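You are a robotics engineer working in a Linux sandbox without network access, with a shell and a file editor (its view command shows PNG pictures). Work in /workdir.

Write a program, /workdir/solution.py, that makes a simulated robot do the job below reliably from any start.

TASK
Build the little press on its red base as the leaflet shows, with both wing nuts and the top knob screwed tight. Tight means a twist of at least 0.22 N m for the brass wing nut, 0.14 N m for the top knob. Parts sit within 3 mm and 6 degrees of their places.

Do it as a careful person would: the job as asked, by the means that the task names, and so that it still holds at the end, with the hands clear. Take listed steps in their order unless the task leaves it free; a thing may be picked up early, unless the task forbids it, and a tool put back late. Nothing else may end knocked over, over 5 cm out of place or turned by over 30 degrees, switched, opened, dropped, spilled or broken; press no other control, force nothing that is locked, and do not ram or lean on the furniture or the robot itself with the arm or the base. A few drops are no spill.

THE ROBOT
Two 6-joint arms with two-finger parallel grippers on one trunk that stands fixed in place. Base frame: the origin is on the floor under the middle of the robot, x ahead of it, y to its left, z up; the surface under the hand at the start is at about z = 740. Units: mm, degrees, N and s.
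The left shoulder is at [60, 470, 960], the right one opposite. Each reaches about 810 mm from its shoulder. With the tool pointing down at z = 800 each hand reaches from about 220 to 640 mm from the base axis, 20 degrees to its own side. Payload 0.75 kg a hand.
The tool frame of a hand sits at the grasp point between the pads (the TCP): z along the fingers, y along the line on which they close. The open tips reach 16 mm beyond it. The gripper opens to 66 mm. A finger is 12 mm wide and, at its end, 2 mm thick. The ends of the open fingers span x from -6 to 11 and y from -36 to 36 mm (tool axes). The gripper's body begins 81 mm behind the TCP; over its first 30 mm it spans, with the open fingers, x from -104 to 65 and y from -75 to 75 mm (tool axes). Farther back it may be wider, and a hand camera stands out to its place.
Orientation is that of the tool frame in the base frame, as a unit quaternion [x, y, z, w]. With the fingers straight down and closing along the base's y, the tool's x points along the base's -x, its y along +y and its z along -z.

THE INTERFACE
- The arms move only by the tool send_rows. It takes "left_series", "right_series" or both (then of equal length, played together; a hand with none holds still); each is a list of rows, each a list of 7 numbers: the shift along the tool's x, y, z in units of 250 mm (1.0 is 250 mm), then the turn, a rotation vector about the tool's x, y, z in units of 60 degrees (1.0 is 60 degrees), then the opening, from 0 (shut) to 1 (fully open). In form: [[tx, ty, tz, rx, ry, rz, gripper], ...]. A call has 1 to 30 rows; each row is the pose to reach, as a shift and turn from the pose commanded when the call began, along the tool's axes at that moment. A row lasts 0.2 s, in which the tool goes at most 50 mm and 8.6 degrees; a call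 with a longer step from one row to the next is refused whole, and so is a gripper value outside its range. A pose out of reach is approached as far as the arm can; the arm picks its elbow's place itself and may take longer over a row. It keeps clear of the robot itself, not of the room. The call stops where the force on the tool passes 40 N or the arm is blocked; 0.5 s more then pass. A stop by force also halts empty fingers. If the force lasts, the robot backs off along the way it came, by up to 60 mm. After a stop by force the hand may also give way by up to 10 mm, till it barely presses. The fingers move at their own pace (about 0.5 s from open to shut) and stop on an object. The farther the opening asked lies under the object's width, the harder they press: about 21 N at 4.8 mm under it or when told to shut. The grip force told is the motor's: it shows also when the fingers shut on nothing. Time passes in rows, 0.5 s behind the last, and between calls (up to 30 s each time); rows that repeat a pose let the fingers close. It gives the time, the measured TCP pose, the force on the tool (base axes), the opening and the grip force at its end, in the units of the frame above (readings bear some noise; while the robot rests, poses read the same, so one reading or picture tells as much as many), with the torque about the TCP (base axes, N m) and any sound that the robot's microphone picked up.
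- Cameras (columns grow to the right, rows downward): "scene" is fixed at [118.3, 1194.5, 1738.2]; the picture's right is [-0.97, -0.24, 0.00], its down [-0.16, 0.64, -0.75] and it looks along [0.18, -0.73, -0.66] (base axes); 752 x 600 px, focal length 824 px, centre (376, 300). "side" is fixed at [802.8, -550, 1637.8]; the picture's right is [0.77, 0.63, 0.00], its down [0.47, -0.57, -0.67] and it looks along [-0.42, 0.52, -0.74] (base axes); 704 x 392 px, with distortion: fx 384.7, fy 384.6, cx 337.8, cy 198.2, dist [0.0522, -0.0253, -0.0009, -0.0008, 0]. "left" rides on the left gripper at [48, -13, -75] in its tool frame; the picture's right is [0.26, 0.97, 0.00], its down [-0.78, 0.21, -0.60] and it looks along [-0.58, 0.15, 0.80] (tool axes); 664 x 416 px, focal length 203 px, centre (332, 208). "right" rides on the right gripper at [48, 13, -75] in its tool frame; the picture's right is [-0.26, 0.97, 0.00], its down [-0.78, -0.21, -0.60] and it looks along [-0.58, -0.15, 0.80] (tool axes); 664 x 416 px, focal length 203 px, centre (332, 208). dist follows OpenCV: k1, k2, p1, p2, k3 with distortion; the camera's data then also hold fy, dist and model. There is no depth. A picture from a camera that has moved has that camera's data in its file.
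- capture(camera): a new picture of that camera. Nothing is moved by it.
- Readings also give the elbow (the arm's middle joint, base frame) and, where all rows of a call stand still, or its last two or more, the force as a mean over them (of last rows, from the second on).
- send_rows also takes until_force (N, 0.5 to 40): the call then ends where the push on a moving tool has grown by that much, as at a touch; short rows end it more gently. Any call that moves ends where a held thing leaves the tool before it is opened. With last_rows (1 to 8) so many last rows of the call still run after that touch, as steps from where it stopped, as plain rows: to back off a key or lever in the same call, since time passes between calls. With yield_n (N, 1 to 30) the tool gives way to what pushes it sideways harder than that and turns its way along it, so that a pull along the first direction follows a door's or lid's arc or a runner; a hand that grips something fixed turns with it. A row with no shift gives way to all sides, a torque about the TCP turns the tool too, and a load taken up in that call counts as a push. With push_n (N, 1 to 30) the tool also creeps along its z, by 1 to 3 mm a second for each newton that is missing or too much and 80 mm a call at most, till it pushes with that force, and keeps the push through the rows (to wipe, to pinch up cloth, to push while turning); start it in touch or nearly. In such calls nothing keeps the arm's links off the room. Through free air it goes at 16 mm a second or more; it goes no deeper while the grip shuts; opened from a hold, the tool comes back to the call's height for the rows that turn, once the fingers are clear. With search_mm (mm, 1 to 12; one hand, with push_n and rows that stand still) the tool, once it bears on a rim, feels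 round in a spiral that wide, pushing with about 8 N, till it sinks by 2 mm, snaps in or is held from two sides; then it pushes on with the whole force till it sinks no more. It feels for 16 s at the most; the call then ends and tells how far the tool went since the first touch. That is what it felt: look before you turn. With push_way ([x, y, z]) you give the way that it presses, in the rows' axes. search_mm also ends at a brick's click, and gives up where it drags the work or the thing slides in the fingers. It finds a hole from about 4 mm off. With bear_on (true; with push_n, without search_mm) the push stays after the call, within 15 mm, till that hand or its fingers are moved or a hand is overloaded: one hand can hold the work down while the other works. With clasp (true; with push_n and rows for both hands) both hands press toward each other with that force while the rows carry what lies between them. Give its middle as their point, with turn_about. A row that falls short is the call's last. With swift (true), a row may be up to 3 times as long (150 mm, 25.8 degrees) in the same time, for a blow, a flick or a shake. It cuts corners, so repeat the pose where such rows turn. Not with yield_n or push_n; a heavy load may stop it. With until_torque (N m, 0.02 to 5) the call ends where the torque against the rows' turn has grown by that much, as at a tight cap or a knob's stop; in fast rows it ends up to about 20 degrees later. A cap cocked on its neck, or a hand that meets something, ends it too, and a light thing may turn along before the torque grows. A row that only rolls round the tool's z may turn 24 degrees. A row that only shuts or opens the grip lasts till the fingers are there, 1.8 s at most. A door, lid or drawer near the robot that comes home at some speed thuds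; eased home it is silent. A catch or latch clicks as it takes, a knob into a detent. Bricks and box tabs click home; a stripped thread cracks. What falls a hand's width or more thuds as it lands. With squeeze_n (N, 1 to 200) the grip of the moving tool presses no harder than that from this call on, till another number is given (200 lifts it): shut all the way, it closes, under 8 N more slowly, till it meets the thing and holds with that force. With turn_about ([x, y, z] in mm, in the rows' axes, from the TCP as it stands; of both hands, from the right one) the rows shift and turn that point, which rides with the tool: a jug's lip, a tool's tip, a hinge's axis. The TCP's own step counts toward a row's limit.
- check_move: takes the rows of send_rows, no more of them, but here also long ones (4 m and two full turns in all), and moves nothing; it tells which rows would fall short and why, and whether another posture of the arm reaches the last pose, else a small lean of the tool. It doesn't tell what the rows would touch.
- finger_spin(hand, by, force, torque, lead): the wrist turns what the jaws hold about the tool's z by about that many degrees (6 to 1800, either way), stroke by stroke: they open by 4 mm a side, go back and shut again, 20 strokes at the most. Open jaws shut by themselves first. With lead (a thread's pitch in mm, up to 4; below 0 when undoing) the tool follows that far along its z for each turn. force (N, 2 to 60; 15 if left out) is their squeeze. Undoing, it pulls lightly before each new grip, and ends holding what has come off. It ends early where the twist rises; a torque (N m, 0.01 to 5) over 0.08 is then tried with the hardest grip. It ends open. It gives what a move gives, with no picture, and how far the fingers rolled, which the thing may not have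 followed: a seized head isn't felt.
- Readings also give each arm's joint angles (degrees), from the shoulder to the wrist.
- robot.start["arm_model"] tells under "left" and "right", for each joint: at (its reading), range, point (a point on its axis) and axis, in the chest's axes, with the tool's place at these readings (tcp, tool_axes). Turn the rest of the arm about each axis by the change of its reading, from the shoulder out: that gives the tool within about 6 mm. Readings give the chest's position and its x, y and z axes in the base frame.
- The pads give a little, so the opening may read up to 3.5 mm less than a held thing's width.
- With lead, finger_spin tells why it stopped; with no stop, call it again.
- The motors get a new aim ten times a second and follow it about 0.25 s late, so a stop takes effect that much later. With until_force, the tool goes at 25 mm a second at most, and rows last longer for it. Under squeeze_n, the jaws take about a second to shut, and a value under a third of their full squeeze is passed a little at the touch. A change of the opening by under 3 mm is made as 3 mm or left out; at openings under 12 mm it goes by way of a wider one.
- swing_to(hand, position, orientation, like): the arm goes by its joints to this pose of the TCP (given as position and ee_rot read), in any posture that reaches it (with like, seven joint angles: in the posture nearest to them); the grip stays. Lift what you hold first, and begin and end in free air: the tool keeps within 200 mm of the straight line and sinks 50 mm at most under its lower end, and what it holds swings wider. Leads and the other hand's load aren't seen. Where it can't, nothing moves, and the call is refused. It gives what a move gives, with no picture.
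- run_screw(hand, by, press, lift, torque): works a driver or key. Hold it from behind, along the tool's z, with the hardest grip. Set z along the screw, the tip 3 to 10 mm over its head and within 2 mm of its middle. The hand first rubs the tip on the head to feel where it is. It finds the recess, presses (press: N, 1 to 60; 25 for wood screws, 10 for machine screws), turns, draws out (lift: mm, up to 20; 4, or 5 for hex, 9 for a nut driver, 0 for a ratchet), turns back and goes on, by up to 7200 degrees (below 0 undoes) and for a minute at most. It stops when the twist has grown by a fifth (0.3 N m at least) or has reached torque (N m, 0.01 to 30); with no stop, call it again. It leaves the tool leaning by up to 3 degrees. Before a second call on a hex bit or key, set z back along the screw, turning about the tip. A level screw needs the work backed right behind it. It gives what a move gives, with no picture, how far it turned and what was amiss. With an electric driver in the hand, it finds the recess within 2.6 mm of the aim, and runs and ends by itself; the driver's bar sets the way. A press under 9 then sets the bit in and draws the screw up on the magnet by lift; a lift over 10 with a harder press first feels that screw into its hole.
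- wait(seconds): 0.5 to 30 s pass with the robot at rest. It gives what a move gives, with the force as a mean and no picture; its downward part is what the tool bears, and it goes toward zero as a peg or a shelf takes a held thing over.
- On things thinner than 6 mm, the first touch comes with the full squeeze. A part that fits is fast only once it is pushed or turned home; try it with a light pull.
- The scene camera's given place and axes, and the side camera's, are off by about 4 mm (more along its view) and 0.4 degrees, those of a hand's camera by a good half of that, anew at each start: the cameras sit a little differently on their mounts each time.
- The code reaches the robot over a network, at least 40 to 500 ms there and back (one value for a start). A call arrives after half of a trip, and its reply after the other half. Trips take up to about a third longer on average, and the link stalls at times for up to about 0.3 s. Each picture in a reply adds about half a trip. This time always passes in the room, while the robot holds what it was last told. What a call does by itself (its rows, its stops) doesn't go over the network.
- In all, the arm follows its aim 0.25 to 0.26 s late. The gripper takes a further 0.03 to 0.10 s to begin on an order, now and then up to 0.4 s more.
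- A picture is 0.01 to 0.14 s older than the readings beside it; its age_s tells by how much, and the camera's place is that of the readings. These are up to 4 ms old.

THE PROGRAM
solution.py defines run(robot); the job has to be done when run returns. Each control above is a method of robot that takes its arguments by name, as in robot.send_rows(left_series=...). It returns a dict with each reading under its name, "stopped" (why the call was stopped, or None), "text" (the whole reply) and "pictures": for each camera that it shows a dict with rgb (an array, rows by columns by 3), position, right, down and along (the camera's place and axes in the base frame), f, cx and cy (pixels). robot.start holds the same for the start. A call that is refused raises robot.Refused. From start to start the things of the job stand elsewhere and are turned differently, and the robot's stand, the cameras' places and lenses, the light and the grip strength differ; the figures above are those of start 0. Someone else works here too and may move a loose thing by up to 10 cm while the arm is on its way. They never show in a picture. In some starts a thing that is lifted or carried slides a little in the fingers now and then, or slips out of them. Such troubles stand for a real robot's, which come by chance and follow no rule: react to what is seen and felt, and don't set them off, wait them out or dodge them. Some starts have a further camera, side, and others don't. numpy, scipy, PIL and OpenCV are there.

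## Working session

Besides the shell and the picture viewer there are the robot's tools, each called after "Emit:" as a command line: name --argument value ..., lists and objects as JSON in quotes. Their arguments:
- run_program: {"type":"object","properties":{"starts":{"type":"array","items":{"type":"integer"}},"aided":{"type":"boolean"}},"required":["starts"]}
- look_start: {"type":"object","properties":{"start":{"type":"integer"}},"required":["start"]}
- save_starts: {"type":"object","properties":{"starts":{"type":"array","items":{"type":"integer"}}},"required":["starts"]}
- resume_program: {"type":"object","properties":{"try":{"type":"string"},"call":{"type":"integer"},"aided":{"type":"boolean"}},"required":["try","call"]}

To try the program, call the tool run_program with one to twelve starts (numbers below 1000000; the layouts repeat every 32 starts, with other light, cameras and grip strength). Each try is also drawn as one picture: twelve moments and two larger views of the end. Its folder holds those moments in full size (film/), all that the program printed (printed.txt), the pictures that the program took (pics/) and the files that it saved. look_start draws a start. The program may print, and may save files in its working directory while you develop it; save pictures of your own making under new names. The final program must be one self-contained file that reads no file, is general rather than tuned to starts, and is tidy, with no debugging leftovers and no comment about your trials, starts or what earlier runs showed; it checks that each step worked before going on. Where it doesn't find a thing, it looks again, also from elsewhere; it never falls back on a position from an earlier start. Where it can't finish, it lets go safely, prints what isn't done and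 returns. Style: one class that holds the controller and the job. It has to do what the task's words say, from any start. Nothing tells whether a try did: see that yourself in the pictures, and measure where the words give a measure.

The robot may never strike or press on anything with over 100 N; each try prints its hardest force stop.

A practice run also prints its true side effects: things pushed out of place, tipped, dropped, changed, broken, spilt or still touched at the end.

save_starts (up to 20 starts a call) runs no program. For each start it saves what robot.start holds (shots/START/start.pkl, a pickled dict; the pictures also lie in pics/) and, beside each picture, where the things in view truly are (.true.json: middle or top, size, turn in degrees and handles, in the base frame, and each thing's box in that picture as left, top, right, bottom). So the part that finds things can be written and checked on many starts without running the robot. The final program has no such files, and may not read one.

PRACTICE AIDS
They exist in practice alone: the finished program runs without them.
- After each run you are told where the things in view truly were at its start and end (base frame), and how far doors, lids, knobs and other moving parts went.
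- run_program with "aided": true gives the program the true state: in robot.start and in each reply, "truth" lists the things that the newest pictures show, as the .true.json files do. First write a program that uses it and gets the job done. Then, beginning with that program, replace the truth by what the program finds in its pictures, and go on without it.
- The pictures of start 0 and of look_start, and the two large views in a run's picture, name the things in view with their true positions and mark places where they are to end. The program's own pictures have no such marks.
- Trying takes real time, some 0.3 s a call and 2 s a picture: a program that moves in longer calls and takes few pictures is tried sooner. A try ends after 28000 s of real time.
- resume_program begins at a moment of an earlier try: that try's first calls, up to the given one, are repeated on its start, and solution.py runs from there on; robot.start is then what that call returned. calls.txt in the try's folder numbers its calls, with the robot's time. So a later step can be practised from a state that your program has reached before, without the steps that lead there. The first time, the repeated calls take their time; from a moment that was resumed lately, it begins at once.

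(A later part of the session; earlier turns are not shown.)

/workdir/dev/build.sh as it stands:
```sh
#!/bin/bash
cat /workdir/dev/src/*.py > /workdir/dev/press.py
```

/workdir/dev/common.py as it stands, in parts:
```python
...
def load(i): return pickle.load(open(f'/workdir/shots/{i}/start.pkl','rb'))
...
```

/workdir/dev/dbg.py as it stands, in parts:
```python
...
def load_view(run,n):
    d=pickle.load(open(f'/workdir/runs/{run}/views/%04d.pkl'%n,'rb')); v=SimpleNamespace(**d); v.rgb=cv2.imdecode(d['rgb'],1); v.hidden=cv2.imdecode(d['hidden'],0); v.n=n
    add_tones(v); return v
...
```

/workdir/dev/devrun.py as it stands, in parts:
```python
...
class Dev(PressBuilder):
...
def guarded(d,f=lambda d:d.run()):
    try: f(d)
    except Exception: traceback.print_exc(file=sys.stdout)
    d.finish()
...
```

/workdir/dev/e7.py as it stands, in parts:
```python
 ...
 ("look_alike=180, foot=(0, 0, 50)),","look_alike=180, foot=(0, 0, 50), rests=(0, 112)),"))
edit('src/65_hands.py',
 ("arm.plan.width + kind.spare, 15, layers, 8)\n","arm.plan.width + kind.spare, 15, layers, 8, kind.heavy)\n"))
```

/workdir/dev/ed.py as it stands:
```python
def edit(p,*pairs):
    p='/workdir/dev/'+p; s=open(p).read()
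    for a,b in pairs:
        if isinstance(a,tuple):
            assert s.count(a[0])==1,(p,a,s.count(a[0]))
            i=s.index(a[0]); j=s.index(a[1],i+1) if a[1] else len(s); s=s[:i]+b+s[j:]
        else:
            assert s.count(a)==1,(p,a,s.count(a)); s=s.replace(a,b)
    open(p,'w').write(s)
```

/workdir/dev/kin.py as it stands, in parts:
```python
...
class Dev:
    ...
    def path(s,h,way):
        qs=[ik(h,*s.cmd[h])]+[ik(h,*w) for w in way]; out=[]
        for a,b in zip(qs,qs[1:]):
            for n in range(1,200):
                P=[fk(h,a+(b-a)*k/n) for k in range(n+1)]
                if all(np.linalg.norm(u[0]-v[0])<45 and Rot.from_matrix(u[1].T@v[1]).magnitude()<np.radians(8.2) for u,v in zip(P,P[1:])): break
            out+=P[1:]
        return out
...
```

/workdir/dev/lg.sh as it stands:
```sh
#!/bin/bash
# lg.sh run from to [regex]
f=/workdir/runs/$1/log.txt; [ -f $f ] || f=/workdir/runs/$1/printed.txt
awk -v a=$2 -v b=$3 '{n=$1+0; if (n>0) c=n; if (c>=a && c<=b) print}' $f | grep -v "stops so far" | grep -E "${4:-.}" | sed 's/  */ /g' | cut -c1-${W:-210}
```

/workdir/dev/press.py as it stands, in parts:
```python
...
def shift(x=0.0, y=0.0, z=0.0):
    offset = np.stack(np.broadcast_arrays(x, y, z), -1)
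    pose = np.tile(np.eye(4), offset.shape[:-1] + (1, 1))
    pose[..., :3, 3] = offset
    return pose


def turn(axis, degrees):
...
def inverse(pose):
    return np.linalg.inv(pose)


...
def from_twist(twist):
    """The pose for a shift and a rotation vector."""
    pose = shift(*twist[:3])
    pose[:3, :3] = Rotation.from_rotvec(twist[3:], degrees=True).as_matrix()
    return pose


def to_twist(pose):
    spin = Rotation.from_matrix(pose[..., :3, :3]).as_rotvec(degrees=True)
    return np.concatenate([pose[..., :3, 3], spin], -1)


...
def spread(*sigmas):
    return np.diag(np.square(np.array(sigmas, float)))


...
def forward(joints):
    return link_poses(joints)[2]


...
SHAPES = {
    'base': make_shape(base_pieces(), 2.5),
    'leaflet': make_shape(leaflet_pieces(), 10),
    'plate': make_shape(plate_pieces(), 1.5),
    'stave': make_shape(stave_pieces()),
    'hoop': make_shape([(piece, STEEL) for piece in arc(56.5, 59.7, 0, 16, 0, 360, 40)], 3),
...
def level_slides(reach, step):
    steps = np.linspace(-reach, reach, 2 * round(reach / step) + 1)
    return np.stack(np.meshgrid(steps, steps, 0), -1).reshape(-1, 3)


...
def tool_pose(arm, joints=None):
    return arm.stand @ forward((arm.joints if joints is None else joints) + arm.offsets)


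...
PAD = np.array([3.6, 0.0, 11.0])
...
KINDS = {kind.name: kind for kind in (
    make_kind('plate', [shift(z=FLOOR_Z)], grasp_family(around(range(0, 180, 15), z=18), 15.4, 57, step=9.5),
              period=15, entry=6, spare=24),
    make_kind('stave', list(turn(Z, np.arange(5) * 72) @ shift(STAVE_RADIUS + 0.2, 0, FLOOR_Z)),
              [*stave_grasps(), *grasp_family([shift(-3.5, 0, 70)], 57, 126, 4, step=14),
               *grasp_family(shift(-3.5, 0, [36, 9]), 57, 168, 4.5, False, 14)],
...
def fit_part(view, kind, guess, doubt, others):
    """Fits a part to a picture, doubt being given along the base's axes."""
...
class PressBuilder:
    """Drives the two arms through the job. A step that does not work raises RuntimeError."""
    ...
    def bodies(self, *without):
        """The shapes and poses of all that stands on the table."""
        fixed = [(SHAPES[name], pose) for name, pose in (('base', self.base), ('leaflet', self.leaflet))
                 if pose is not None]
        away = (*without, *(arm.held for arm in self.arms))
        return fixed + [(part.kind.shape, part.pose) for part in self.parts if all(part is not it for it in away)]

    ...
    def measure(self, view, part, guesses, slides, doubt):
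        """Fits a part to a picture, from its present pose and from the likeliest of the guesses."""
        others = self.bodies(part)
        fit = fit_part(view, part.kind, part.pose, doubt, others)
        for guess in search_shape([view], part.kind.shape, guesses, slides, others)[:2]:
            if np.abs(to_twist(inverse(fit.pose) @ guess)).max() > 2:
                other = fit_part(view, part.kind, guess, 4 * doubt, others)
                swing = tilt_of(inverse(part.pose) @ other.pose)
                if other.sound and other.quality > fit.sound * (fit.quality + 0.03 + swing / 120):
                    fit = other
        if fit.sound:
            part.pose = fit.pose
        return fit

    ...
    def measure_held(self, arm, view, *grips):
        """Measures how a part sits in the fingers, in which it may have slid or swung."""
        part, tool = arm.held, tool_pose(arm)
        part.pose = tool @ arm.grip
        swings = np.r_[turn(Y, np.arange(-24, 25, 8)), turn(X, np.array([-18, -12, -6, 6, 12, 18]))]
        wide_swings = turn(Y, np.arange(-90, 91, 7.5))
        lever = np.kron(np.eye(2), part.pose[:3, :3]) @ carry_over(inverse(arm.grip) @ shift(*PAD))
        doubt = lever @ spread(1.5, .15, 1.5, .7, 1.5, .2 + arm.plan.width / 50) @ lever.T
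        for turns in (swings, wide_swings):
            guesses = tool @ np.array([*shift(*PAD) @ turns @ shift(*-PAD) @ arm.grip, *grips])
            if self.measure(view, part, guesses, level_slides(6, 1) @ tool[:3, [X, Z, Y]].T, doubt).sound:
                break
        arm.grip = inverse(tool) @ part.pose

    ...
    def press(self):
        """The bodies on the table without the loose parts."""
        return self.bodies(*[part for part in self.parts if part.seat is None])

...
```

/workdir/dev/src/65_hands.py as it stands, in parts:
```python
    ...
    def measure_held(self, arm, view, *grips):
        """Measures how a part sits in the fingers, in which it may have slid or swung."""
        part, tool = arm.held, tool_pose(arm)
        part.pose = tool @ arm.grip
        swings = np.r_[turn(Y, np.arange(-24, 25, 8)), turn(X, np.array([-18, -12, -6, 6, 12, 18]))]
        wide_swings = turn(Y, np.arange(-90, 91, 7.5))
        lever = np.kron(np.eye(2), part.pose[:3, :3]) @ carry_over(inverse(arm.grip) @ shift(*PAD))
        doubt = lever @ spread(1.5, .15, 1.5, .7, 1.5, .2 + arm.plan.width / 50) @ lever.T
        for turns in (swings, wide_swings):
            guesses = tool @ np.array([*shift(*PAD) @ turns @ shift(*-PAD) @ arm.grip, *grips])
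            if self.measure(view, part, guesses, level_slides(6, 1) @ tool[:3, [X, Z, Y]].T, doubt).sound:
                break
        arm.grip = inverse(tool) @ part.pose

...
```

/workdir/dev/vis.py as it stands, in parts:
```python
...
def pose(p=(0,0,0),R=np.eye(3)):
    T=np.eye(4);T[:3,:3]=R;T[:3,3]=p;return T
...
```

```bash
cd /workdir/dev; W=175 ./lg.sh 031_start71 354 700 'seat stave|check_seats|hover|pick_up|!!|place miss|ADVANCE|in hand|STOP|lower|new ' | head -120
```

```text
354 0s > check_seats 
357 597s seat stave True q0.55 w142 [ 0. -0.3 -0.2 0.4 -0.2 -0.2] true [508 -1 794] y0 t0 z[754 834]
357 597s seat stave True q0.60 w118 [ 0. -0.2 0.3 0.2 0. -0.6] true [422 29 794] y144 t0 z[754 834]
357 597s seat stave False q0.16 w183 [ 0. 0.3 0. -0.2 0.1 -0.2] true [480 57 795] y64 t22 z[750 840]
357 597s seat stave False q0.13 w126 [ 0.1 0. 0. -0. 0.2 -0.1] true [478 -56 794] y-72 t19 z[753 835]
357 597s seat stave True q0.41 w92 [-0.1 -0.2 0.1 0.1 -0.4 0. ] true [421 -29 794] y-143 t0 z[754 834]
360 608s seat stave False q0.12 w111 [ 0.3 -0.1 -0.5 -0. 0.1 -0.7] true [480 57 795] y64 t22 z[750 840]
360 608s seat stave False q0.22 w211 [-0. 0.1 -0.4 0. 0.1 0.1] true [478 -56 794] y-72 t19 z[753 835]
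363 620s seat stave False q0.14 w87 [-0.4 -0.4 0.1 0.2 -0.2 0.8] true [480 57 795] y64 t22 z[750 840]
363 620s seat stave False q0.14 w84 [ 0. 0.2 0.1 -0. -0.2 -0.1] true [478 -56 794] y-72 t19 z[753 835]
366 632s seat stave False q0.18 w76 [-0.4 0.1 -0.1 -0.1 -0.1 -0.3] true [480 57 795] y64 t22 z[750 840]
366 632s seat stave False q0.13 w108 [-0.2 -0.3 -0.2 0.4 0.2 -0.3] true [478 -56 794] y-72 t19 z[753 835]
366 632s !! check_seats it does not sit right
386 680s ADVANCE stave
386 680s > pick_up stave left cost 17.2 seat None lean 15 10 w8 [479.0 51.9 758.8 y66 t20] -> [461.2 206.5 740.0 y-72 t0] cpu 0
398 708s in hand [-2.1 -0. -1.5 1.3 -0.4 -0.1]
398 708s < pick_up True
398 708s !! relay there is no free way
402 720s in hand [-4.3 0.1 1.5 0.8 3.1 -0.3]
410 728s lower (-0.2 -1.4 3.9|-5) (1.4 1.4 2.5|-4) (0.5 0.5 2.2|-5) (0.6 0.3 2.4|-1) (0.9 -1.7 2.5|0) (1.4 -2.5 2.0|1) (2.1 -1.8 1.9|1) [0.5 0.9 0.1]
415 736s > check_seats 
417 741s seat stave True q0.55 w176 [-0.4 0.1 -0.4 0.6 -0.3 -0.9] true [508 -1 794] y-2 t0 z[754 834]
417 741s seat stave True q0.60 w137 [ 0.3 -0.3 0.3 0. 0. -0.9] true [422 29 794] y144 t0 z[754 834]
417 741s seat stave True q0.47 w149 [ 0.3 -0.1 0.3 -0.2 -0.3 0.7] true [421 -29 794] y-143 t0 z[754 834]
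438 787s ADVANCE stave
438 787s > pick_up stave right cost 20.0 seat None lean 21 10 w8 [475.9 -37.0 754.0 y-72 t19] -> [461.2 -260.8 740.0 y72 t0] cpu 0
449 812s in hand [ 1.3 -0. 1.6 -0.1 0.2 0.1]
449 812s < pick_up True
452 823s in hand [ 2.4 0.1 8.8 -0.7 -0.1 0.3]
459 830s lower (3.2 0.9 7.1|3) (0.3 0.3 3.8|0) (-0.5 -0.3 2.0|3) (0.7 0.6 0.1|4) (1.6 1.8 -0.9|5) (2.4 1.2 -1.2|8) [-0. 0.3 0.5]
463 833s ADVANCE stave
463 833s > pick_up stave right cost 5.8 seat 4 lean 29 30 w8 [461.8 -261.6 740.1 y72 t1] -> [476.3 -39.9 754.0 y-72 t0] cpu 0
475 850s in hand [ 0.6 0. -2.4 -0.3 -0.8 -0.2]
475 850s < pick_up True
476 853s STOPPED stopped in row 7 (right hand): the held thing left the tool; the commanded pose is now the measured one
476 853s !! fit_in it slipped out of the fingers
479 861s > check_seats 
481 866s seat stave True q0.51 w180 [-0.2 -0.1 -0.3 0.6 -0.3 -0.6] true [508 -1 794] y-2 t0 z[754 834]
481 866s seat stave True q0.64 w135 [ 0.2 -0.4 0.2 -0. -0.1 -0.7] true [422 29 794] y144 t0 z[754 834]
481 866s seat stave True q0.47 w133 [ 0.1 -0.3 0.2 -0.5 -0.2 0.7] true [421 -29 794] y-143 t0 z[754 834]
502 912s new stave [528.2 -221.6 744.8 y153 t86] true [ 491 -217 749] y160 t86 z[737 761]
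502 912s ADVANCE stave
502 912s > pick_up stave left cost 15.5 seat None lean 10 10 w8 [543.3 154.7 741.9 y-72 t1] -> [369.6 -83.0 740.0 y-144 t0] cpu 1
513 936s in hand [-1.5 -0. 1.2 0.8 -1.4 -0.1]
513 936s < pick_up True
516 945s in hand [-1.6 -0. 1.9 0.9 -1.2 -0.3]
521 950s lower (-1.1 0.6 1.0|2) (-1.6 0.8 -1.0|3) (0.6 -0.9 -1.0|8) (1.5 -1.5 -1.0|11) [ 0.1 0.6 -0. ]
525 953s ADVANCE stave
525 953s > pick_up stave right cost 5.8 seat 4 lean 29 30 w8 [371.8 -83.0 739.7 y-144 t0] -> [476.3 -39.9 754.0 y-72 t0] cpu 0
538 980s in hand [ 2. -0. 0.6 0.8 -0.9 -0.2]
538 980s < pick_up True
539 988s > hover 
540 988s in hand [ 2.3 -0. 0.3 0.6 -1.2 -0.3]
540 988s place miss [ -3. 7.8 -93.1] [ 0.1 0.3 -0.2] elbow 68
543 992s in hand [ 2. 0.1 1.1 0.2 -0.6 -0.3]
543 992s place miss [ 1.3 -1.3 -17.5] [-0.3 -0.8 -0.5] elbow 72
552 1001s lower (0.1 -0.9 12.4|5) (-0.2 0.7 10.5|4) (-0.3 0.7 8.2|4) (-0.6 0.2 5.6|5) (-1.7 -0.1 1.1|3) (-1.6 -0.3 -0.6|3) (0.9 0.6 -1.0|7) (1.6 1.5 -0.9|10) [-0.1 0.7 -0.2]
556 1005s > check_seats 
556 1005s seat stave False q0.29 w157 [ 0.2 0.1 0.3 -0.1 -0.2 0.2] true [508 -1 794] y-2 t0 z[754 834]
556 1005s seat stave True q0.48 w90 [-0. -0.7 0.7 0.4 -0.2 -0.6] true [422 29 794] y144 t0 z[754 834]
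556 1005s seat stave True q0.64 w72 [-0.4 0.4 0.3 0. -0.3 0.1] true [475 -45 794] y-71 t0 z[754 834]
556 1005s seat stave True q0.41 w166 [-0.4 0.1 0.6 0.1 -0. -0. ] true [421 -29 794] y-143 t0 z[754 834]
558 1011s seat stave True q0.56 w129 [-0.4 0.4 0. 0.4 -0.3 -1. ] true [508 -1 794] y-2 t0 z[754 834]
558 1011s ADVANCE stave
558 1011s > pick_up stave right cost 19.0 seat None lean 43 41 w57 [528.2 -221.6 744.8 y153 t86] -> [372.2 -82.1 740.0 y0 t0] cpu 0
572 1055s < pick_up False
572 1055s ADVANCE stave
572 1055s > pick_up stave right cost 19.0 seat None lean 42 41 w57 [528.8 -223.3 744.3 y153 t85] -> [372.2 -82.1 740.0 y0 t0] cpu 1
583 1072s in hand [ 0.8 0. 1.4 -0.3 -0.1 0.2]
583 1072s < pick_up True
586 1082s in hand [ 0.9 0. 1.8 -0.5 -0.6 1.2]
591 1087s lower (0.7 0.6 4.1|3) (-0.3 -0.1 2.2|5) (0.2 -0.7 0.3|5) (0.5 -0.4 0.0|9) [ 0.2 -0.1 -0.5]
595 1090s ADVANCE stave
595 1090s > pick_up stave left cost 5.2 seat 1 lean 30 30 w8 [371.9 -82.7 739.8 y0 t0] -> [476.3 55.6 754.0 y72 t0] cpu 0
608 1114s in hand [-0.7 -0. -0.7 0.1 -1.1 0. ]
608 1114s < pick_up True
609 1120s > hover 
610 1120s in hand [-0.5 -0. -0.4 0.1 -1.2 0.2]
610 1120s place miss [ 0.4 -8.4 -90.9] [-0.6 -0.3 -0. ] elbow 66
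613 1124s in hand [-0.7 -0. -0.1 0.3 -0.9 0.1]
613 1124s place miss [ 0.2 -1.8 -16.8] [-0. -0.2 -0.3] elbow 71
627 1137s lower (-1.3 0.9 9.4|4) (0.2 -0.6 7.9|4) (0.3 -0.3 5.0|3) (-0.3 -0.6 2.8|4) (0.2 -0.9 2.3|4) (0.1 -0.1 -1.1|3) (0.0 -0.2 -1.1|6) (0.4 -0.6 -1.2|8) [-0.1 0.6 0.2]
631 1141s > check_seats 
631 1141s seat stave False q0.23 w148 [-0. 0.2 0.2 0.2 -0.1 -0. ] true [508 -1 794] y-2 t0 z[754 834]
631 1141s seat stave True q0.48 w190 [ 1. -1. 0.1 -0.1 0.3 0.2] true [422 29 794] y144 t0 z[754 834]
631 1141s seat stave True q0.55 w134 [-1.1 0.1 -0.8 0.3 -0.5 -0.2] true [475 -45 794] y-71 t0 z[754 834]
631 1141s seat stave True q0.49 w79 [-0.2 -0.5 -0.2 0. -0.1 1.3] true [421 -29 794] y-143 t0 z[754 834]
631 1141s seat stave True q0.61 w96 [ 0.4 0.3 -0.2 -0.3 -0.2 -0.3] true [476 46 794] y72 t0 z[754 834]
634 1152s seat stave True q0.56 w143 [-0.3 0. -0.3 0.4 -0.1 -1.2] true [508 -1 794] y-2 t0 z[754 834]
634 1152s ADVANCE hoop
634 1152s > pick_up hoop right cost 0.1 seat 0 lean 0 0 w3 [341.5 -205.1 740.0 y2 t0] -> [460.8 7.9 831.0 y60 t0] cpu 0
644 1164s in hand [-1.2 0. -0.5 -0.1 -0.4 -0. ]
644 1164s < pick_up True
646 1174s > hover 
647 1174s in hand [ -5.6 -0.2 6.4 -18.2 -0. -0.8]
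647 1174s place miss [ 8.1 -1.7 -3.8] [ 7.4 -16.9 1.6] elbow 45
650 1180s in hand [-1.1 -2.6 5.2 0.6 -0.9 -1.6]
650 1180s place miss [ -2. 3.3 -38.5] [-7.5 17.7 -1.7] elbow 75
653 1185s in hand [-0.1 -2.6 5.5 0.7 -1.2 -2.4]
653 1185s place miss [ 0.9 0.7 -16.2] [-0.4 0. -0. ] elbow 47
663 1194s lower (-0.2 -0.5 7.2|1) (0.1 -0.2 5.4|0) (0.7 0.7 3.6|1) (0.8 0.2 -2.2|2) (0.3 0.5 -2.5|1) (0.4 0.7 -2.6|4) (-0.0 0.0 -6.1|3) [-0.7 -0. 0. ]
667 1198s > check_seats 
```

```bash
cd /workdir/dev; W=170 ./lg.sh 031_start71 644 668 'fit hoop|seat hoop|gap|settle'; python show.py 031_start71 644 647 650 653 cols=2 size=640
```

```text
644 1164s fit hoop q0.23 w139 [339.1 -208.7 755.3 y1 t2] moved [ 0.3 0.4 -0.5 -1. 0.6 0.4] true [ 339 -215 762] y94 t1 z[753 772]
644 1164s fit hoop q0.23 w139 [339.1 -208.7 755.3 y1 t2] moved [ 0.3 0.4 -0.5 -1. 0.6 0.4] true [ 339 -215 762] y94 t1 z[753 772]
647 1174s fit hoop q0.31 w102 [452.4 10.0 835.0 y62 t18] moved [ -1.3 7.5 -24.6 11.4 14.2 0.7] true [457 1 866] y154 t1 z[857 875]
650 1180s fit hoop q0.49 w133 [462.6 4.9 869.7 y65 t19] moved [ -0.8 -3.9 21.1 -11.7 -14.8 1. ] true [455 -6 879] y154 t18 z[846 913]
653 1185s fit hoop q0.45 w140 [459.7 7.3 847.4 y62 t0] moved [-0.1 -0.2 -0.1 0.2 -0.4 0.8] true [456 -1 859] y154 t1 z[849 869]
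656 1188s settle (-0.7 -1.6 0.4|1) (0.7 0.9 -3.1|1) (-0.3 -0.6 -3.8|-2) [-0.2 -0.2 0. ] elbow 47
665 1197s gap 14.2 -> 13.9 force 0.0
667 1198s seat hoop True q0.74 w118 [-0.5 0.8 -0.2 0. -0.2 0.8] true [459 0 820] y154 t0 z[812 828]
```

View /workdir/view/a.png

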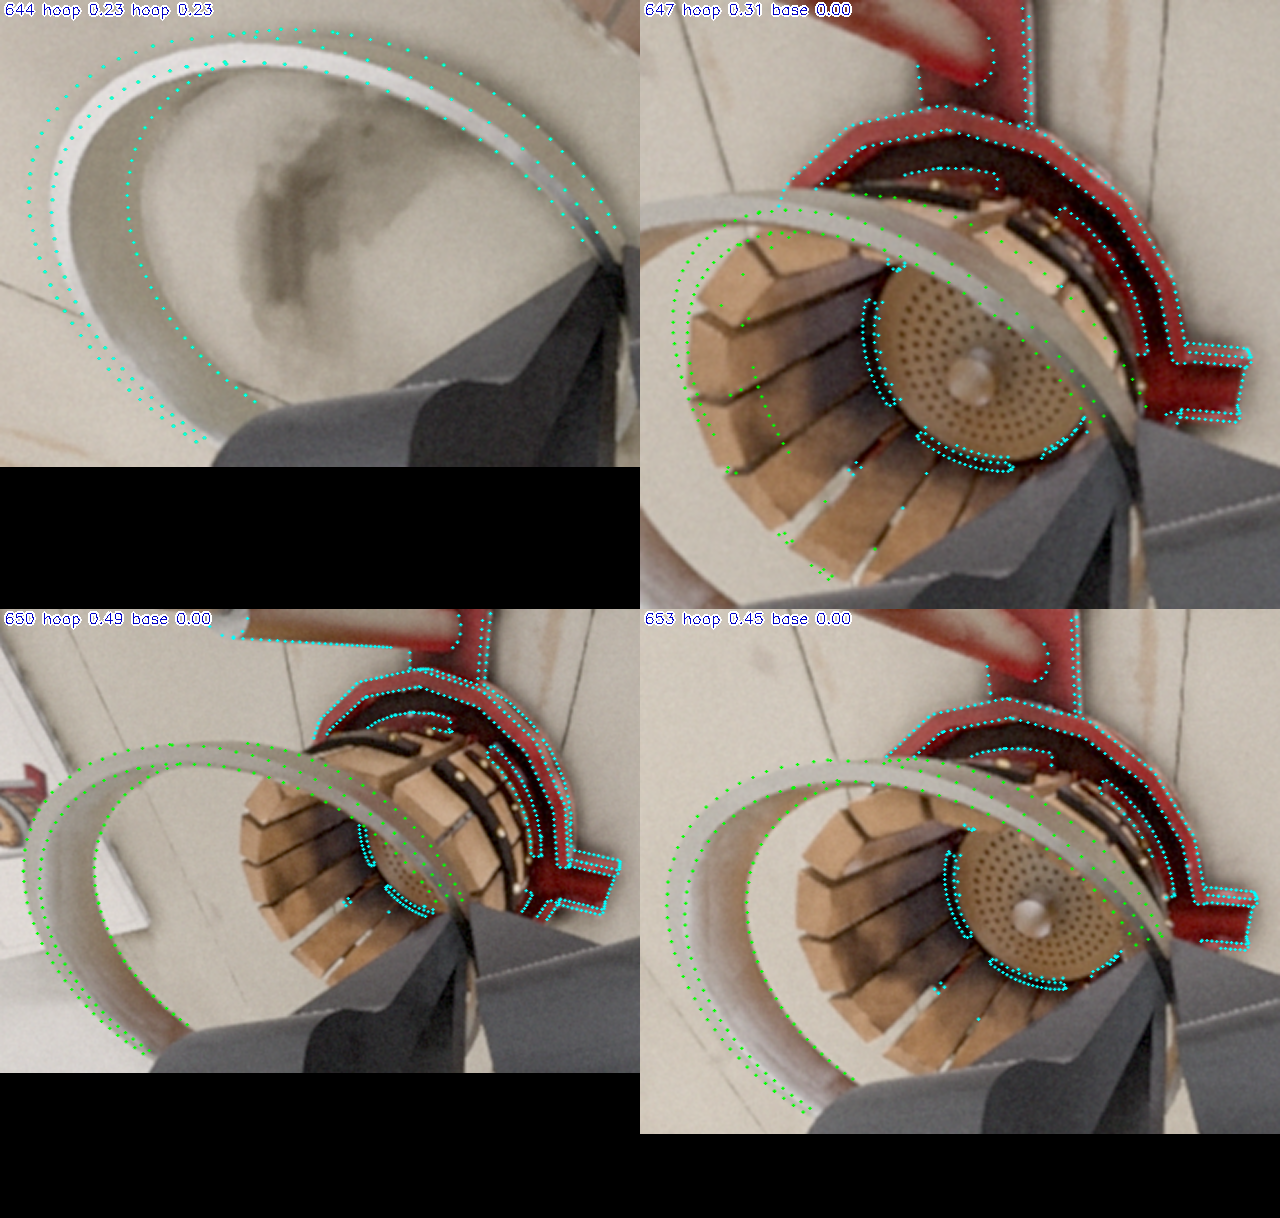

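```bash
cd /workdir/runs; for r in 030_start* 025_start*; do echo -n "$r: "; awk '/pick_up hoop/{f=1; printf "%s %s| ", $6, $13} /seat hoop/{f=0} f&&/fit hoop/{q=$5} f&&/in hand/{sub(/.*in hand/,""); gsub(/ +/," "); printf "%s %s ", q, $0}' $r/log.txt | cut -c1-260; echo; done; W=170 ../dev/lg.sh 031_start71 634 644 'fit hoop|seat hoop|gap|settle'
```

```text
030_start66: right 0| q0.63  [ 1.4 0.1 2.2 0.9 -0.1 0.6] q0.66  [ 1.3 0.1 3.3 0.9 -2.4 0.8] q0.66  [ 1.3 0.1 3.3 0.9 -2.6 0.8] 

030_start67: right 0| q0.36  [ 0.3 0. 1.2 0. 2.3 -1.5] q0.66  [-2.3 0.1 3.6 0.4 0.1 -0.2] q0.65  [-1.7 0.1 3.6 0.5 0.2 -0.8] 

030_start71: right 0| q0.23  [-0.4 -0. -1.1 0.3 -0. -0. ] q0.58  [-1.8 0.2 7.1 -3.5 0.2 -0.4] q0.61  [-2. 0.2 7.7 -3.3 0.6 -0.3] 

030_start76: right 31| q0.61  [ 0.7 -1.3 2.9 0.3 -0.5 0.8] q0.62  [ 1.2 -1.2 2.6 -0. -0.4 0.4] q0.66  [ 2.5 -1.2 1.7 -0.8 -0.6 -0.9] 

030_start77: right 0| q0.44  [-4.4 0.5 -0.6 0.4 1.3 0.2] q0.50  [-3.9 0.5 -0.4 0.6 1.2 0.8] q0.53  [-3.4 0.6 -0.2 0.5 1.1 1.2] 

030_start78: right 21| q0.65  [ 3.3 0. 1.5 -0.1 0.4 -0.8] q0.68  [ 4.5 -0. 1.3 -1. 0.5 -1.7] q0.67  [ 4.5 -0. 1.1 -1.1 0.4 -1.7] 

030_start80: right 31| q0.68  [ 0.9 0. 0.9 -0.9 -0.8 -0.9] q0.72  [ 2.4 -0. 0.3 -1.8 -0.5 -2.1] q0.72  [ 3. -0.1 -0.2 -2.3 -0.7 -2.7] 

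030_start81: right 0| q0.62  [-3.1 0. 3.5 0.5 0.3 0.7] q0.61  [-3. 0.1 4.2 0.4 0.5 0.4] q0.61  [-3.1 0. 4.1 0.3 0.6 0.5] 

030_start82: right 0| q0.61  [-2.6 0. 3.2 0.2 0.3 -0.1] q0.64  [-2.7 0. 3.5 0.2 0.2 0. ] q0.66  [-2.8 -0. 3.3 0. 0.1 0.2] 

030_start83: right 0| q0.30  [ 0.7 0. 1.2 -0.1 -0.1 -0. ] q0.68  [-1.9 -0. 4.5 -0.2 -0.2 0.1] q0.69  [-2.2 -0. 4.5 -0.2 -0.2 0.4] 

025_start34: right 0| q0.54  [-0.2 -0. 1.8 0.2 -1. 0.3] q0.61  [-0. -0.1 1.6 0.6 -1.2 0.6] q0.65  [ 0.7 -0.1 1.4 0.7 -1.2 1.2] 

025_start35: 
025_start39: right 0| q0.48  [ 0.6 -0. 0.2 0.5 -0.4 0.5] q0.54  [ 2.2 0. 0.1 0.8 -1.3 1.5] q0.55  [ 2.9 0. 0. 0.9 -1.6 2. ] 

025_start44: right 31| q0.48  [ 0.9 -1.8 1.8 -0.3 -0.2 -1.5] q0.59  [ 1.1 -1.8 1.8 -0.6 -0.2 -1.5] q0.59  [ 1.2 -1.7 1.6 -0.7 -0.2 -1.6] 

025_start45: right 0| q0.56  [-2.7 -0. 0. 0.5 -0.5 -0.7] q0.61  [-2.4 -0. 0.4 0.5 -0.5 -0.3] q0.61  [-2.3 -0.1 0.5 0.4 -0.5 -0.2] 

025_start46: right 10| q0.65  [-1.2 0. 0.4 0. -0.4 0.1] q0.61  [-0.3 0. 1.7 0.5 -0.2 -1. ] q0.63  [-0.4 0.1 2.3 0.8 0.1 -1. ] 

025_start48: right 31| q0.51  [ 0.3 -0. 2.1 -0.3 -0.7 -0.3] q0.64  [-1.3 -0. 3.5 -1.2 -0.8 -1.9] q0.63  [-1.6 -0. 3.8 -1.4 -0.8 -2.2] q0.66  [-2.2 -0. 4.2 -1.9 -0.8 -2.8] q0.67  [-2.9 0. 4.8 -2.3 -0.8 -3.5] q0.64  [-3.6 0.1 5.1 -2.7 -0.8 -4.1] q0.64  [-3.8 0.1 5.3 -2.9 -0.

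025_start49: right 0| q0.41  [-0.8 -0. 2.3 -0.1 0.2 0.5] q0.44  [-1.1 -0.1 2. 0.3 -0.1 0.1] q0.49  [-0.7 -0.1 1.7 0.4 -0.6 -0.3] 

025_start50: right 0| q0.58  [ 2.9 -1.4 -0.3 0.3 0.4 0.7] q0.61  [ 2.5 -1.3 -0.1 0.4 0.2 0.4] q0.60  [ 2.6 -1.3 -0.1 0.4 0.1 0.4] 

025_start51: right 0| q0.65  [-1.8 0. 3. 0.1 -0.2 -0.5] q0.67  [-2.6 0. 3.2 0. -0.2 0.2] q0.67  [-2.6 -0. 3.1 -0. -0.2 0.1] 

636 1156s fit hoop q0.66 w225 [341.9 -204.7 740.8 y1 t0] moved [ 0.4 0.3 0.9 0.1 0.1 -0.6] true [ 341 -213 748] y93 t0 z[740 756]
638 1158s fit hoop q0.69 w191 [341.9 -204.5 740.7 y1 t0] moved [-0. 0.2 -0.2 0. -0. -0.7] true [ 341 -213 748] y93 t0 z[740 756]
641 1161s settle S(0.6 -0.3 7.3) (0.6 -0.2 2.6|4) (0.4 -0.5 1.1|5) [-0.2 0.1 0.2] elbow 114
642 1163s gap 0 -> 2.8 force 20.5
644 1164s fit hoop q0.23 w139 [339.1 -208.7 755.3 y1 t2] moved [ 0.3 0.4 -0.5 -1. 0.6 0.4] true [ 339 -215 762] y94 t1 z[753 772]
644 1164s fit hoop q0.23 w139 [339.1 -208.7 755.3 y1 t2] moved [ 0.3 0.4 -0.5 -1. 0.6 0.4] true [ 339 -215 762] y94 t1 z[753 772]
```

```bash
cd /workdir/dev; cp press.py /tmp/old/press.py; python - <<'EOF'
from ed import edit
edit('src/65_hands.py',
("turn(X, np.array([-18, -12, -6, 6, 12, 18]))]","turn(X, np.array([-18, -12, -7, -3, 3, 7, 12, 18]))]"),
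("level_slides(6, 1) @ tool[:3, [X, Z, Y]].T","level_slides(9, 1) @ tool[:3, [X, Z, Y]].T"),
("""                if other.sound and other.quality > fit.sound * (fit.quality + 0.03 + swing / 120):
""","""                least = fit.quality + 0.03 + swing / 120 if fit.sound else 0.3 + min(swing / 120, 0.12)
                if other.sound and other.quality > least:
"""))
EOF
./build.sh; cat > t83.py <<'EOF'
import os
os.environ['OMP_NUM_THREADS']='1'; os.environ['OPENBLAS_NUM_THREADS']='1'
from dbg import *
import sys
cv2.setNumThreads(1)
out={}; t0=time.process_time()
for run in sys.argv[2:]:
    log=open(f'/workdir/runs/{run}/log.txt').read().split('\n')
    ns=[int(l.split()[0]) for l in log if ' in hand' in l]
    for n in ns:
        v=load_view(run,n)
        if not v.held: continue
        K=KINDS[v.held]; d=PressBuilder.__new__(PressBuilder); d.base=v.bodies[0][1]; d.leaflet=v.leaflet
        d.parts=[SimpleNamespace(kind=KINDS[nm],pose=T) for nm,T in v.bodies[1:]]
        held=min((p for p in d.parts if p.kind is K),key=lambda p:np.linalg.norm((p.pose-v.tool@v.grip)[:3,3]))
        G=np.abs(to_twist(v.grip@K.grasps)).sum(1).argmin()
        arm=SimpleNamespace(held=held,grip=v.grip,plan=SimpleNamespace(width=K.widths[G]),stand=v.tool@inverse(forward(v.joints)),joints=v.joints,offsets=np.zeros(6)); d.arms=[arm]
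        qs=[]; m=d.measure
        d.measure=lambda *a:(lambda f:(qs.append(f.quality),f)[1])(m(*a))
        d.measure_held(arm,v); out[run,n]=(v.held,qs[-1],to_twist(shift(*-PAD)@arm.grip@K.grasps[G]@shift(*PAD)))
pickle.dump(out,open(sys.argv[1],'wb')); print(len(out),time.process_time()-t0)
EOF
cp t83.py /tmp/old/; R="031_start71 030_start71 030_start67 030_start83 030_start76 030_start80 025_start49"; (python t83.py /tmp/new.pkl $R & cd /tmp/old; python t83.py /tmp/old.pkl $R; wait); python - <<'EOF'
import pickle,numpy as np
np.set_printoptions(suppress=True,precision=1,linewidth=200)
a,b=(pickle.load(open(f'/tmp/{n}.pkl','rb')) for n in('old','new'))
for k in a:
    if np.abs(a[k][2]-b[k][2]).max()>1 or b[k][1]<.36: print(k,a[k][0],'%.2f'%a[k][1],a[k][2],'-> %.2f'%b[k][1],b[k][2])
EOF
```

```text
286 51.211632714
286 57.418446377
('031_start71', 644) hoop 0.23 [-1.2 -0.  -0.5 -0.1 -0.4 -0. ] -> 0.34 [-6.   0.   7.4  2.   1.1  0.9]
('031_start71', 647) hoop 0.31 [ -5.2  -0.2   6.2 -18.4   0.1  -1.2] -> 0.31 [ -5.2  -0.2   6.2 -18.4   0.1  -1.2]
('030_start71', 366) hoop 0.30 [-1.1  0.1 -2.5  6.4  0.3 -0. ] -> 0.35 [-0.7  0.1  6.9  3.2 -1.3 -0.4]
('030_start71', 817) wheel 0.35 [ 3.2  0.   4.  -1.4 -3.   0.5] -> 0.35 [ 3.2  0.   4.  -1.4 -3.   0.5]
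('030_start83', 237) hoop 0.31 [ 0.2 -0.1  3.3 -0.6 -7.1 -0. ] -> 0.42 [-1.7  0.2  2.2 -1.8 -0.8  0.1]
('030_start83', 315) nut 0.79 [-1.  -0.5 -1.9 -2.3 -0.8 -1.2] -> 0.74 [-1.2 -0.1 -1.6  0.3 -0.3  0.1]
('030_start83', 673) wheel 0.38 [ 2.  -0.1  1.8  0.7 -0.8 -0.1] -> 0.49 [ 2.4 -0.4  3.9 -1.3 -1.3 -0.2]
('030_start76', 282) stave 0.34 [-3.7 -0.3  7.   0.6 -2.5 -0.1] -> 0.34 [-3.7 -0.3  7.   0.6 -2.5 -0.1]
('030_start76', 354) hoop 0.40 [0.8 0.  2.  0.7 0.1 0.8] -> 0.65 [ 1.9  0.1  0.7 -0.9 -0.5 -0.5]
('030_start76', 445) nut 0.56 [-0.2 -0.1  1.2 12.8 -1.5  4.9] -> 0.53 [-0.6 -0.1  3.  14.  -0.2  2.2]
('030_start80', 403) beam 0.35 [-3.5 -0.2  0.4 -0.9 31.7 -0. ] -> 0.11 [-1.2 -0.  -0.4 -0.1  0.8  0.4]
('025_start49', 562) nut 0.52 [ -1.9  -0.3   3.4 -13.1   0.5  -5.5] -> 0.46 [ -2.8  -0.2   5.8 -12.8  -0.6  -1.7]
('025_start49', 771) knob 0.65 [ 1.2 -0.  -0.1 -0.1  1.  -0.4] -> 0.71 [ 1.4 -0.1 -1.  -2.3  2.5 -0.4]
```

```bash
cd /workdir/dev; W=175 ./lg.sh 030_start80 392 425 'fit beam|in hand|!!|pick_up|drawn|STOP'; python - <<'EOF'
import glob,re,collections
c=collections.defaultdict(list)
for f in glob.glob('/workdir/runs/030_*/log.txt')+glob.glob('/workdir/runs/025_*/log.txt'):
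    L=open(f).read().split('\n')
    for i,l in enumerate(L):
        if ' in hand' in l:
            m=re.search(r'fit (\w+) q([\d.]+) w(\d+)',L[i-1]); c[m[1]].append(float(m[2]))
            if float(m[2])<.3: print(f.split('/')[-2],L[i-1][:150],'| next:',L[i+1][10:30])
import numpy as np
for k,v in c.items(): print(k,len(v),np.percentile(v,[0,2,10,50]).round(2))
EOF
```

```text
397 667s drawn [-54. -13. 0.] G 14.6 -> 13.3 [ 15. 1. -11.] true [ 719 -284 798] y-8 t0 z[740 855]
399 668s fit beam q0.66 w215 [713.6 -287.3 745.9 y-8 t1] moved [ 0.3 0.7 -0.7 0.6 -0.5 -0.2] true [ 716 -284 804] y-8 t1 z[745 864]
399 668s in hand [-1.2 -0. -0.4 -0.1 0.8 0.4]
399 668s < pick_up True
403 683s fit beam q0.11 w213 [399.3 -66.8 765.3 y-60 t1] moved [ 0.2 0.1 -0.2 0.1 -0.2 0. ] true [415 -70 826] y-67 t29 z[722 930]
403 683s fit beam q0.35 w178 [437.0 -89.6 776.2 y-64 t31] moved [ 38.9 21.3 10.2 14.8 -27.1 -0.4] true [415 -70 826] y-67 t29 z[722 930]
403 683s in hand [-3.5 -0.2 0.4 -0.9 31.7 -0. ]
415 695s fit beam q0.58 w336 [397.2 -68.0 740.4 y-63 t1] moved [ 2.9 -1.4 0.4 -1.3 0.3 -2.7] true [401 -62 798] y-63 t0 z[740 855]
415 695s > pick_up beam left cost 2.4 seat 0 lean 31 31 w32 [397.2 -68.0 740.4 y-63 t1] -> [507.0 45.2 814.0 y-90 t0] cpu 0
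418 708s fit beam q0.61 w314 [397.4 -67.7 739.5 y-63 t1] moved [-0.2 0.3 -1. 0.8 -0.1 -0.4] true [401 -62 798] y-63 t0 z[740 855]
420 710s fit beam q0.62 w235 [397.9 -67.9 739.5 y-63 t0] moved [ 0.4 0.3 0. 0.3 -0.2 -0.2] true [401 -62 798] y-63 t0 z[740 855]
030_start71 366 605s   fit hoop q0.23 w140 [340.3 -206.6 755.1 y1 t3] moved [ 0.3  0.5 -1.1 -1.2  1.5  0.6] true [ 340 -213  763] y95 t1 z[754 772] | next: < pick_up True
030_start77 87 196s   fit stave q0.10 w84 [542.3 105.7 758.4 y18 t0] moved [ 0.1  0.2 -0.2  0.3 -0.1  0.1] true [550 123 781] y18 t5 z[740 822] | next:  pick_up True
025_start46 94 255s   fit stave q0.09 w79 [424.8 473.6 759.9 y-160 t0] moved [-0.4  0.4  0.1  0.3  0.5 -0.4] true [385 459 760] y24 t98 z[745 775] | next:  pick_up True
025_start46 180 440s   fit stave q0.15 w124 [376.5 358.6 757.3 y-12 t1] moved [-0.8  0.4 -0.3 -0.   0.4 -0.2] true [368 369 780] y-12 t4 z[739 822] | next: < pick_up True
025_start49 738 1088s   fit wheel q0.27 w268 [457.6 -166.6 752.5 y14 t1] moved [ 0.2  0.  -2.  -0.7  0.3 -0.2] true [ 468 -177  759] y104 t0 z[752 765] | next:  < pick_up True
025_start50 227 412s   fit stave q0.05 w251 [611.0 67.8 756.9 y-22 t2] moved [-1.  -0.  -0.5 -0.   0.1  0.2] true [610  74 780] y-23 t12 z[739 821] | next: < pick_up True
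025_start35 60 194s   fit stave q0.11 w277 [596.4 -10.1 755.1 y-175 t1] moved [-1.1  0.2 -0.4  0.1  0.6  0.1] true [611 -15 780] y-171 t1 z[740 820] | next:  pick_up True
nut 184 [0.37 0.47 0.59 0.75]
plate 61 [0.37 0.39 0.47 0.54]
stave 346 [0.05 0.37 0.49 0.64]
hoop 67 [0.23 0.32 0.46 0.61]
beam 69 [0.35 0.46 0.52 0.61]
wheel 49 [0.27 0.31 0.37 0.58]
knob 49 [0.41 0.47 0.62 0.68]
```

```bash
cd /workdir/dev; python - <<'EOF'
from ed import edit
edit('src/65_hands.py',
("turn(X, np.array([-18, -12, -7, -3, 3, 7, 12, 18]))]","turn(X, np.linspace(-1, 1, 6) * min(3 + width / 2, 18))]"),
("""        part, tool = arm.held, tool_pose(arm)
        part.pose = tool @ arm.grip
""","""        part, tool, width = arm.held, tool_pose(arm), arm.plan.width
        part.pose = tool @ arm.grip
"""),
(".2 + arm.plan.width / 50)",".2 + width / 50)"),
("""                least = fit.quality + 0.03 + swing / 120 if fit.sound else 0.3 + min(swing / 120, 0.12)
                if other.sound and other.quality > least:
""","""                if other.sound and other.quality > fit.sound * (fit.quality + 0.03 + swing / 120):
"""))
EOF
./build.sh;  R="031_start71 030_start71 030_start67 030_start83 030_start76 030_start80 025_start49"; python t83.py /tmp/new.pkl $R; python - <<'EOF'
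import pickle,numpy as np
np.set_printoptions(suppress=True,precision=1,linewidth=200)
a,b=(pickle.load(open(f'/tmp/{n}.pkl','rb')) for n in('old','new'))
for k in a:
    if np.abs(a[k][2]-b[k][2]).max()>1 or b[k][1]<.36: print(k,a[k][0],'%.2f'%a[k][1],a[k][2],'-> %.2f'%b[k][1],b[k][2])
EOF
cat > ../solution.py <<'EOF'
import sys; sys.path.insert(0,'/workdir/dev')
from devrun import *
def run(robot):
    press.MOST_SETBACKS=5
    guarded(Dev(robot,limit=2600))
EOF
```

```text
286 42.839021448
('031_start71', 402) stave 0.71 [-4.3  0.1  1.5  0.8  3.1 -0.3] -> 0.73 [-3.2 -0.1  0.9  0.4  2.  -0.4]
('031_start71', 644) hoop 0.23 [-1.2 -0.  -0.5 -0.1 -0.4 -0. ] -> 0.23 [-1.2 -0.  -0.5 -0.1 -0.4 -0. ]
('031_start71', 647) hoop 0.31 [ -5.2  -0.2   6.2 -18.4   0.1  -1.2] -> 0.31 [ -5.2  -0.2   6.2 -18.4   0.1  -1.2]
('030_start71', 66) wheel 0.53 [ 2.5  0.4  3.4 -5.3 -3.1 -0.4] -> 0.52 [ 2.   0.1  4.6 -4.3 -2.8  0.3]
('030_start71', 366) hoop 0.30 [-1.1  0.1 -2.5  6.4  0.3 -0. ] -> 0.50 [-2.  -0.   1.8  0.6 -0.1 -0.9]
('030_start71', 817) wheel 0.35 [ 3.2  0.   4.  -1.4 -3.   0.5] -> 0.35 [ 3.2  0.   4.  -1.4 -3.   0.5]
('030_start67', 59) stave 0.44 [ 1.2  0.1 -0.  -0.9 -1.6  0. ] -> 0.53 [ 1.8  0.5 -1.6 -2.2 -3.  -0.8]
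('030_start67', 354) hoop 0.36 [ 0.3  0.   1.2  0.   2.3 -1.5] -> 0.65 [-2.7  0.1  3.5  0.7  0.   0.3]
('030_start83', 237) hoop 0.31 [ 0.2 -0.1  3.3 -0.6 -7.1 -0. ] -> 0.31 [-2.4  0.1  1.6 -0.7 -5.9 -0.3]
('030_start83', 315) nut 0.79 [-1.  -0.5 -1.9 -2.3 -0.8 -1.2] -> 0.74 [-1.2 -0.1 -1.6  0.3 -0.3  0.1]
('030_start83', 508) nut 0.66 [ 1.9  0.1 -0.3 -2.9  1.2 -1.9] -> 0.65 [ 1.7  0.2 -0.2 -5.3 -0.3 -3.1]
('030_start83', 511) nut 0.65 [ 1.8  0.1 -0.6 -7.4  0.1 -5. ] -> 0.70 [  2.1   0.1  -1.4 -12.9   0.2  -7.1]
('030_start76', 88) nut 0.66 [ 1.2 -0.1 -2.7 -9.5  1.8  1.9] -> 0.67 [ 0.9 -0.  -2.3 -8.2  2.5  2.3]
('030_start76', 282) stave 0.34 [-3.7 -0.3  7.   0.6 -2.5 -0.1] -> 0.34 [-3.7 -0.3  7.   0.6 -2.5 -0.1]
('030_start76', 326) stave 0.56 [-0.4 -0.   1.9  0.8 -0.4 -0.1] -> 0.62 [-2.   0.   4.6  0.2  0.6  0.2]
('030_start76', 445) nut 0.56 [-0.2 -0.1  1.2 12.8 -1.5  4.9] -> 0.55 [-0.8 -0.1  3.7 14.  -0.1  1.6]
('030_start76', 825) knob 0.59 [-0.6 -0.   0.8  0.2 -0.   1.2] -> 0.65 [-1.1 -0.   1.7 -3.1 -0.   0.5]
('030_start80', 403) beam 0.35 [-3.5 -0.2  0.4 -0.9 31.7 -0. ] -> 0.35 [-3.5 -0.2  0.4 -0.9 31.7 -0. ]
('030_start80', 628) nut 0.75 [ 1.2 -0.1 -0.2  1.1 -4.4 -0.6] -> 0.74 [ 1.2 -0.1 -0.2 -1.8 -3.8 -1.6]
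('025_start49', 477) nut 0.79 [ 1.2 -0.2 -0.8  4.2  1.1 -1.3] -> 0.79 [ 1.4 -0.2 -1.   6.6  0.8 -0.6]
('025_start49', 562) nut 0.52 [ -1.9  -0.3   3.4 -13.1   0.5  -5.5] -> 0.46 [ -2.6  -0.2   5.4 -12.8  -0.4  -2.1]
```

```bash
cd /workdir/dev; cat > t84.py <<'EOF'
from dbg import *
K=KINDS['hoop']
for run,n in(('031_start71',644),('031_start71',650),('031_start71',653),('030_start71',366),('030_start83',237)):
    v=load_view(run,n); G=np.abs(to_twist(v.grip@K.grasps)).sum(1).argmin(); g0=inverse(K.grasps[G]); rng=np.random.default_rng(0); res=[]
    others=[(SHAPES[nm],T) for nm,T in v.bodies if nm!='hoop']
    for i in range(120):
        d=rng.normal(size=6)*(3,1,3,1.5,2,1)+(0,0,3,0,0,0); g=shift(*PAD)@from_twist(d)@shift(*-PAD)@g0
        f=fit_part(v,K,v.tool@g,spread(2,2,2,2,2,1),others); res.append((f.quality,to_twist(shift(*-PAD)@inverse(v.tool)@f.pose@K.grasps[G]@shift(*PAD))))
    res.sort(key=lambda r:-r[0]); print(run,n,[('%.2f'%q,t.round(1)) for q,t in (res[0],res[5],res[20],res[60])])
EOF
python t84.py
```

```text
031_start71 644 [('0.53', array([-0.3,  0.1,  2. ,  0.3, -0.3, -2.7])), ('0.52', array([-1.4,  0.7,  0.3, -0.3, -0.7, -1.8])), ('0.34', array([ 1. ,  0.2,  3.1,  0.8, -2.9, -1.4])), ('0.22', array([-0.7,  2.2,  4.7,  0.3, -3.4, -2.4]))]
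031_start71 650 [('0.56', array([-2.5,  0.2,  2.4,  0.2,  0.3, -0.8])), ('0.53', array([-2.8,  0.5,  1.2, -0.1, -0. , -0.5])), ('0.33', array([-4.2, -0.2,  2.1, -1.7, -2.1,  1.1])), ('0.22', array([-0.4,  2. ,  3.5, -1.1,  2.9,  0.5]))]
031_start71 653 [('0.58', array([-2.5, -0.1,  3.2,  0.5, -0.3, -0.6])), ('0.55', array([-0.2, -0. ,  3.1,  0.5, -0.2, -2.9])), ('0.37', array([-0.3, -0.2,  4.4, -0.6,  3. , -2. ])), ('0.25', array([-7.4, -0.8,  4.1,  0.7,  1.4, -0.6]))]
030_start71 366 [('0.52', array([-0.8,  0.2,  1.6,  0.6,  0. , -2.2])), ('0.50', array([-1.8,  0.3,  1.5,  0.6,  0.1, -1.2])), ('0.33', array([-7.1, -0.6, -0.8, -1.8, -0.4,  1.3])), ('0.21', array([-0.5,  0.3,  7.9,  1.2, -1.9, -1.4]))]
030_start83 237 [('0.63', array([-2.3,  0.4,  2.7, -0.5, -0.3,  0.5])), ('0.62', array([-2.1, -0.1,  3.9, -0.1, -0.3,  0.5])), ('0.45', array([-0.8,  0.3,  2.9, -1.1,  1. , -0.5])), ('0.28', array([ 0.8,  1.2, -0.6,  0.5, -0. , -1.8]))]
```

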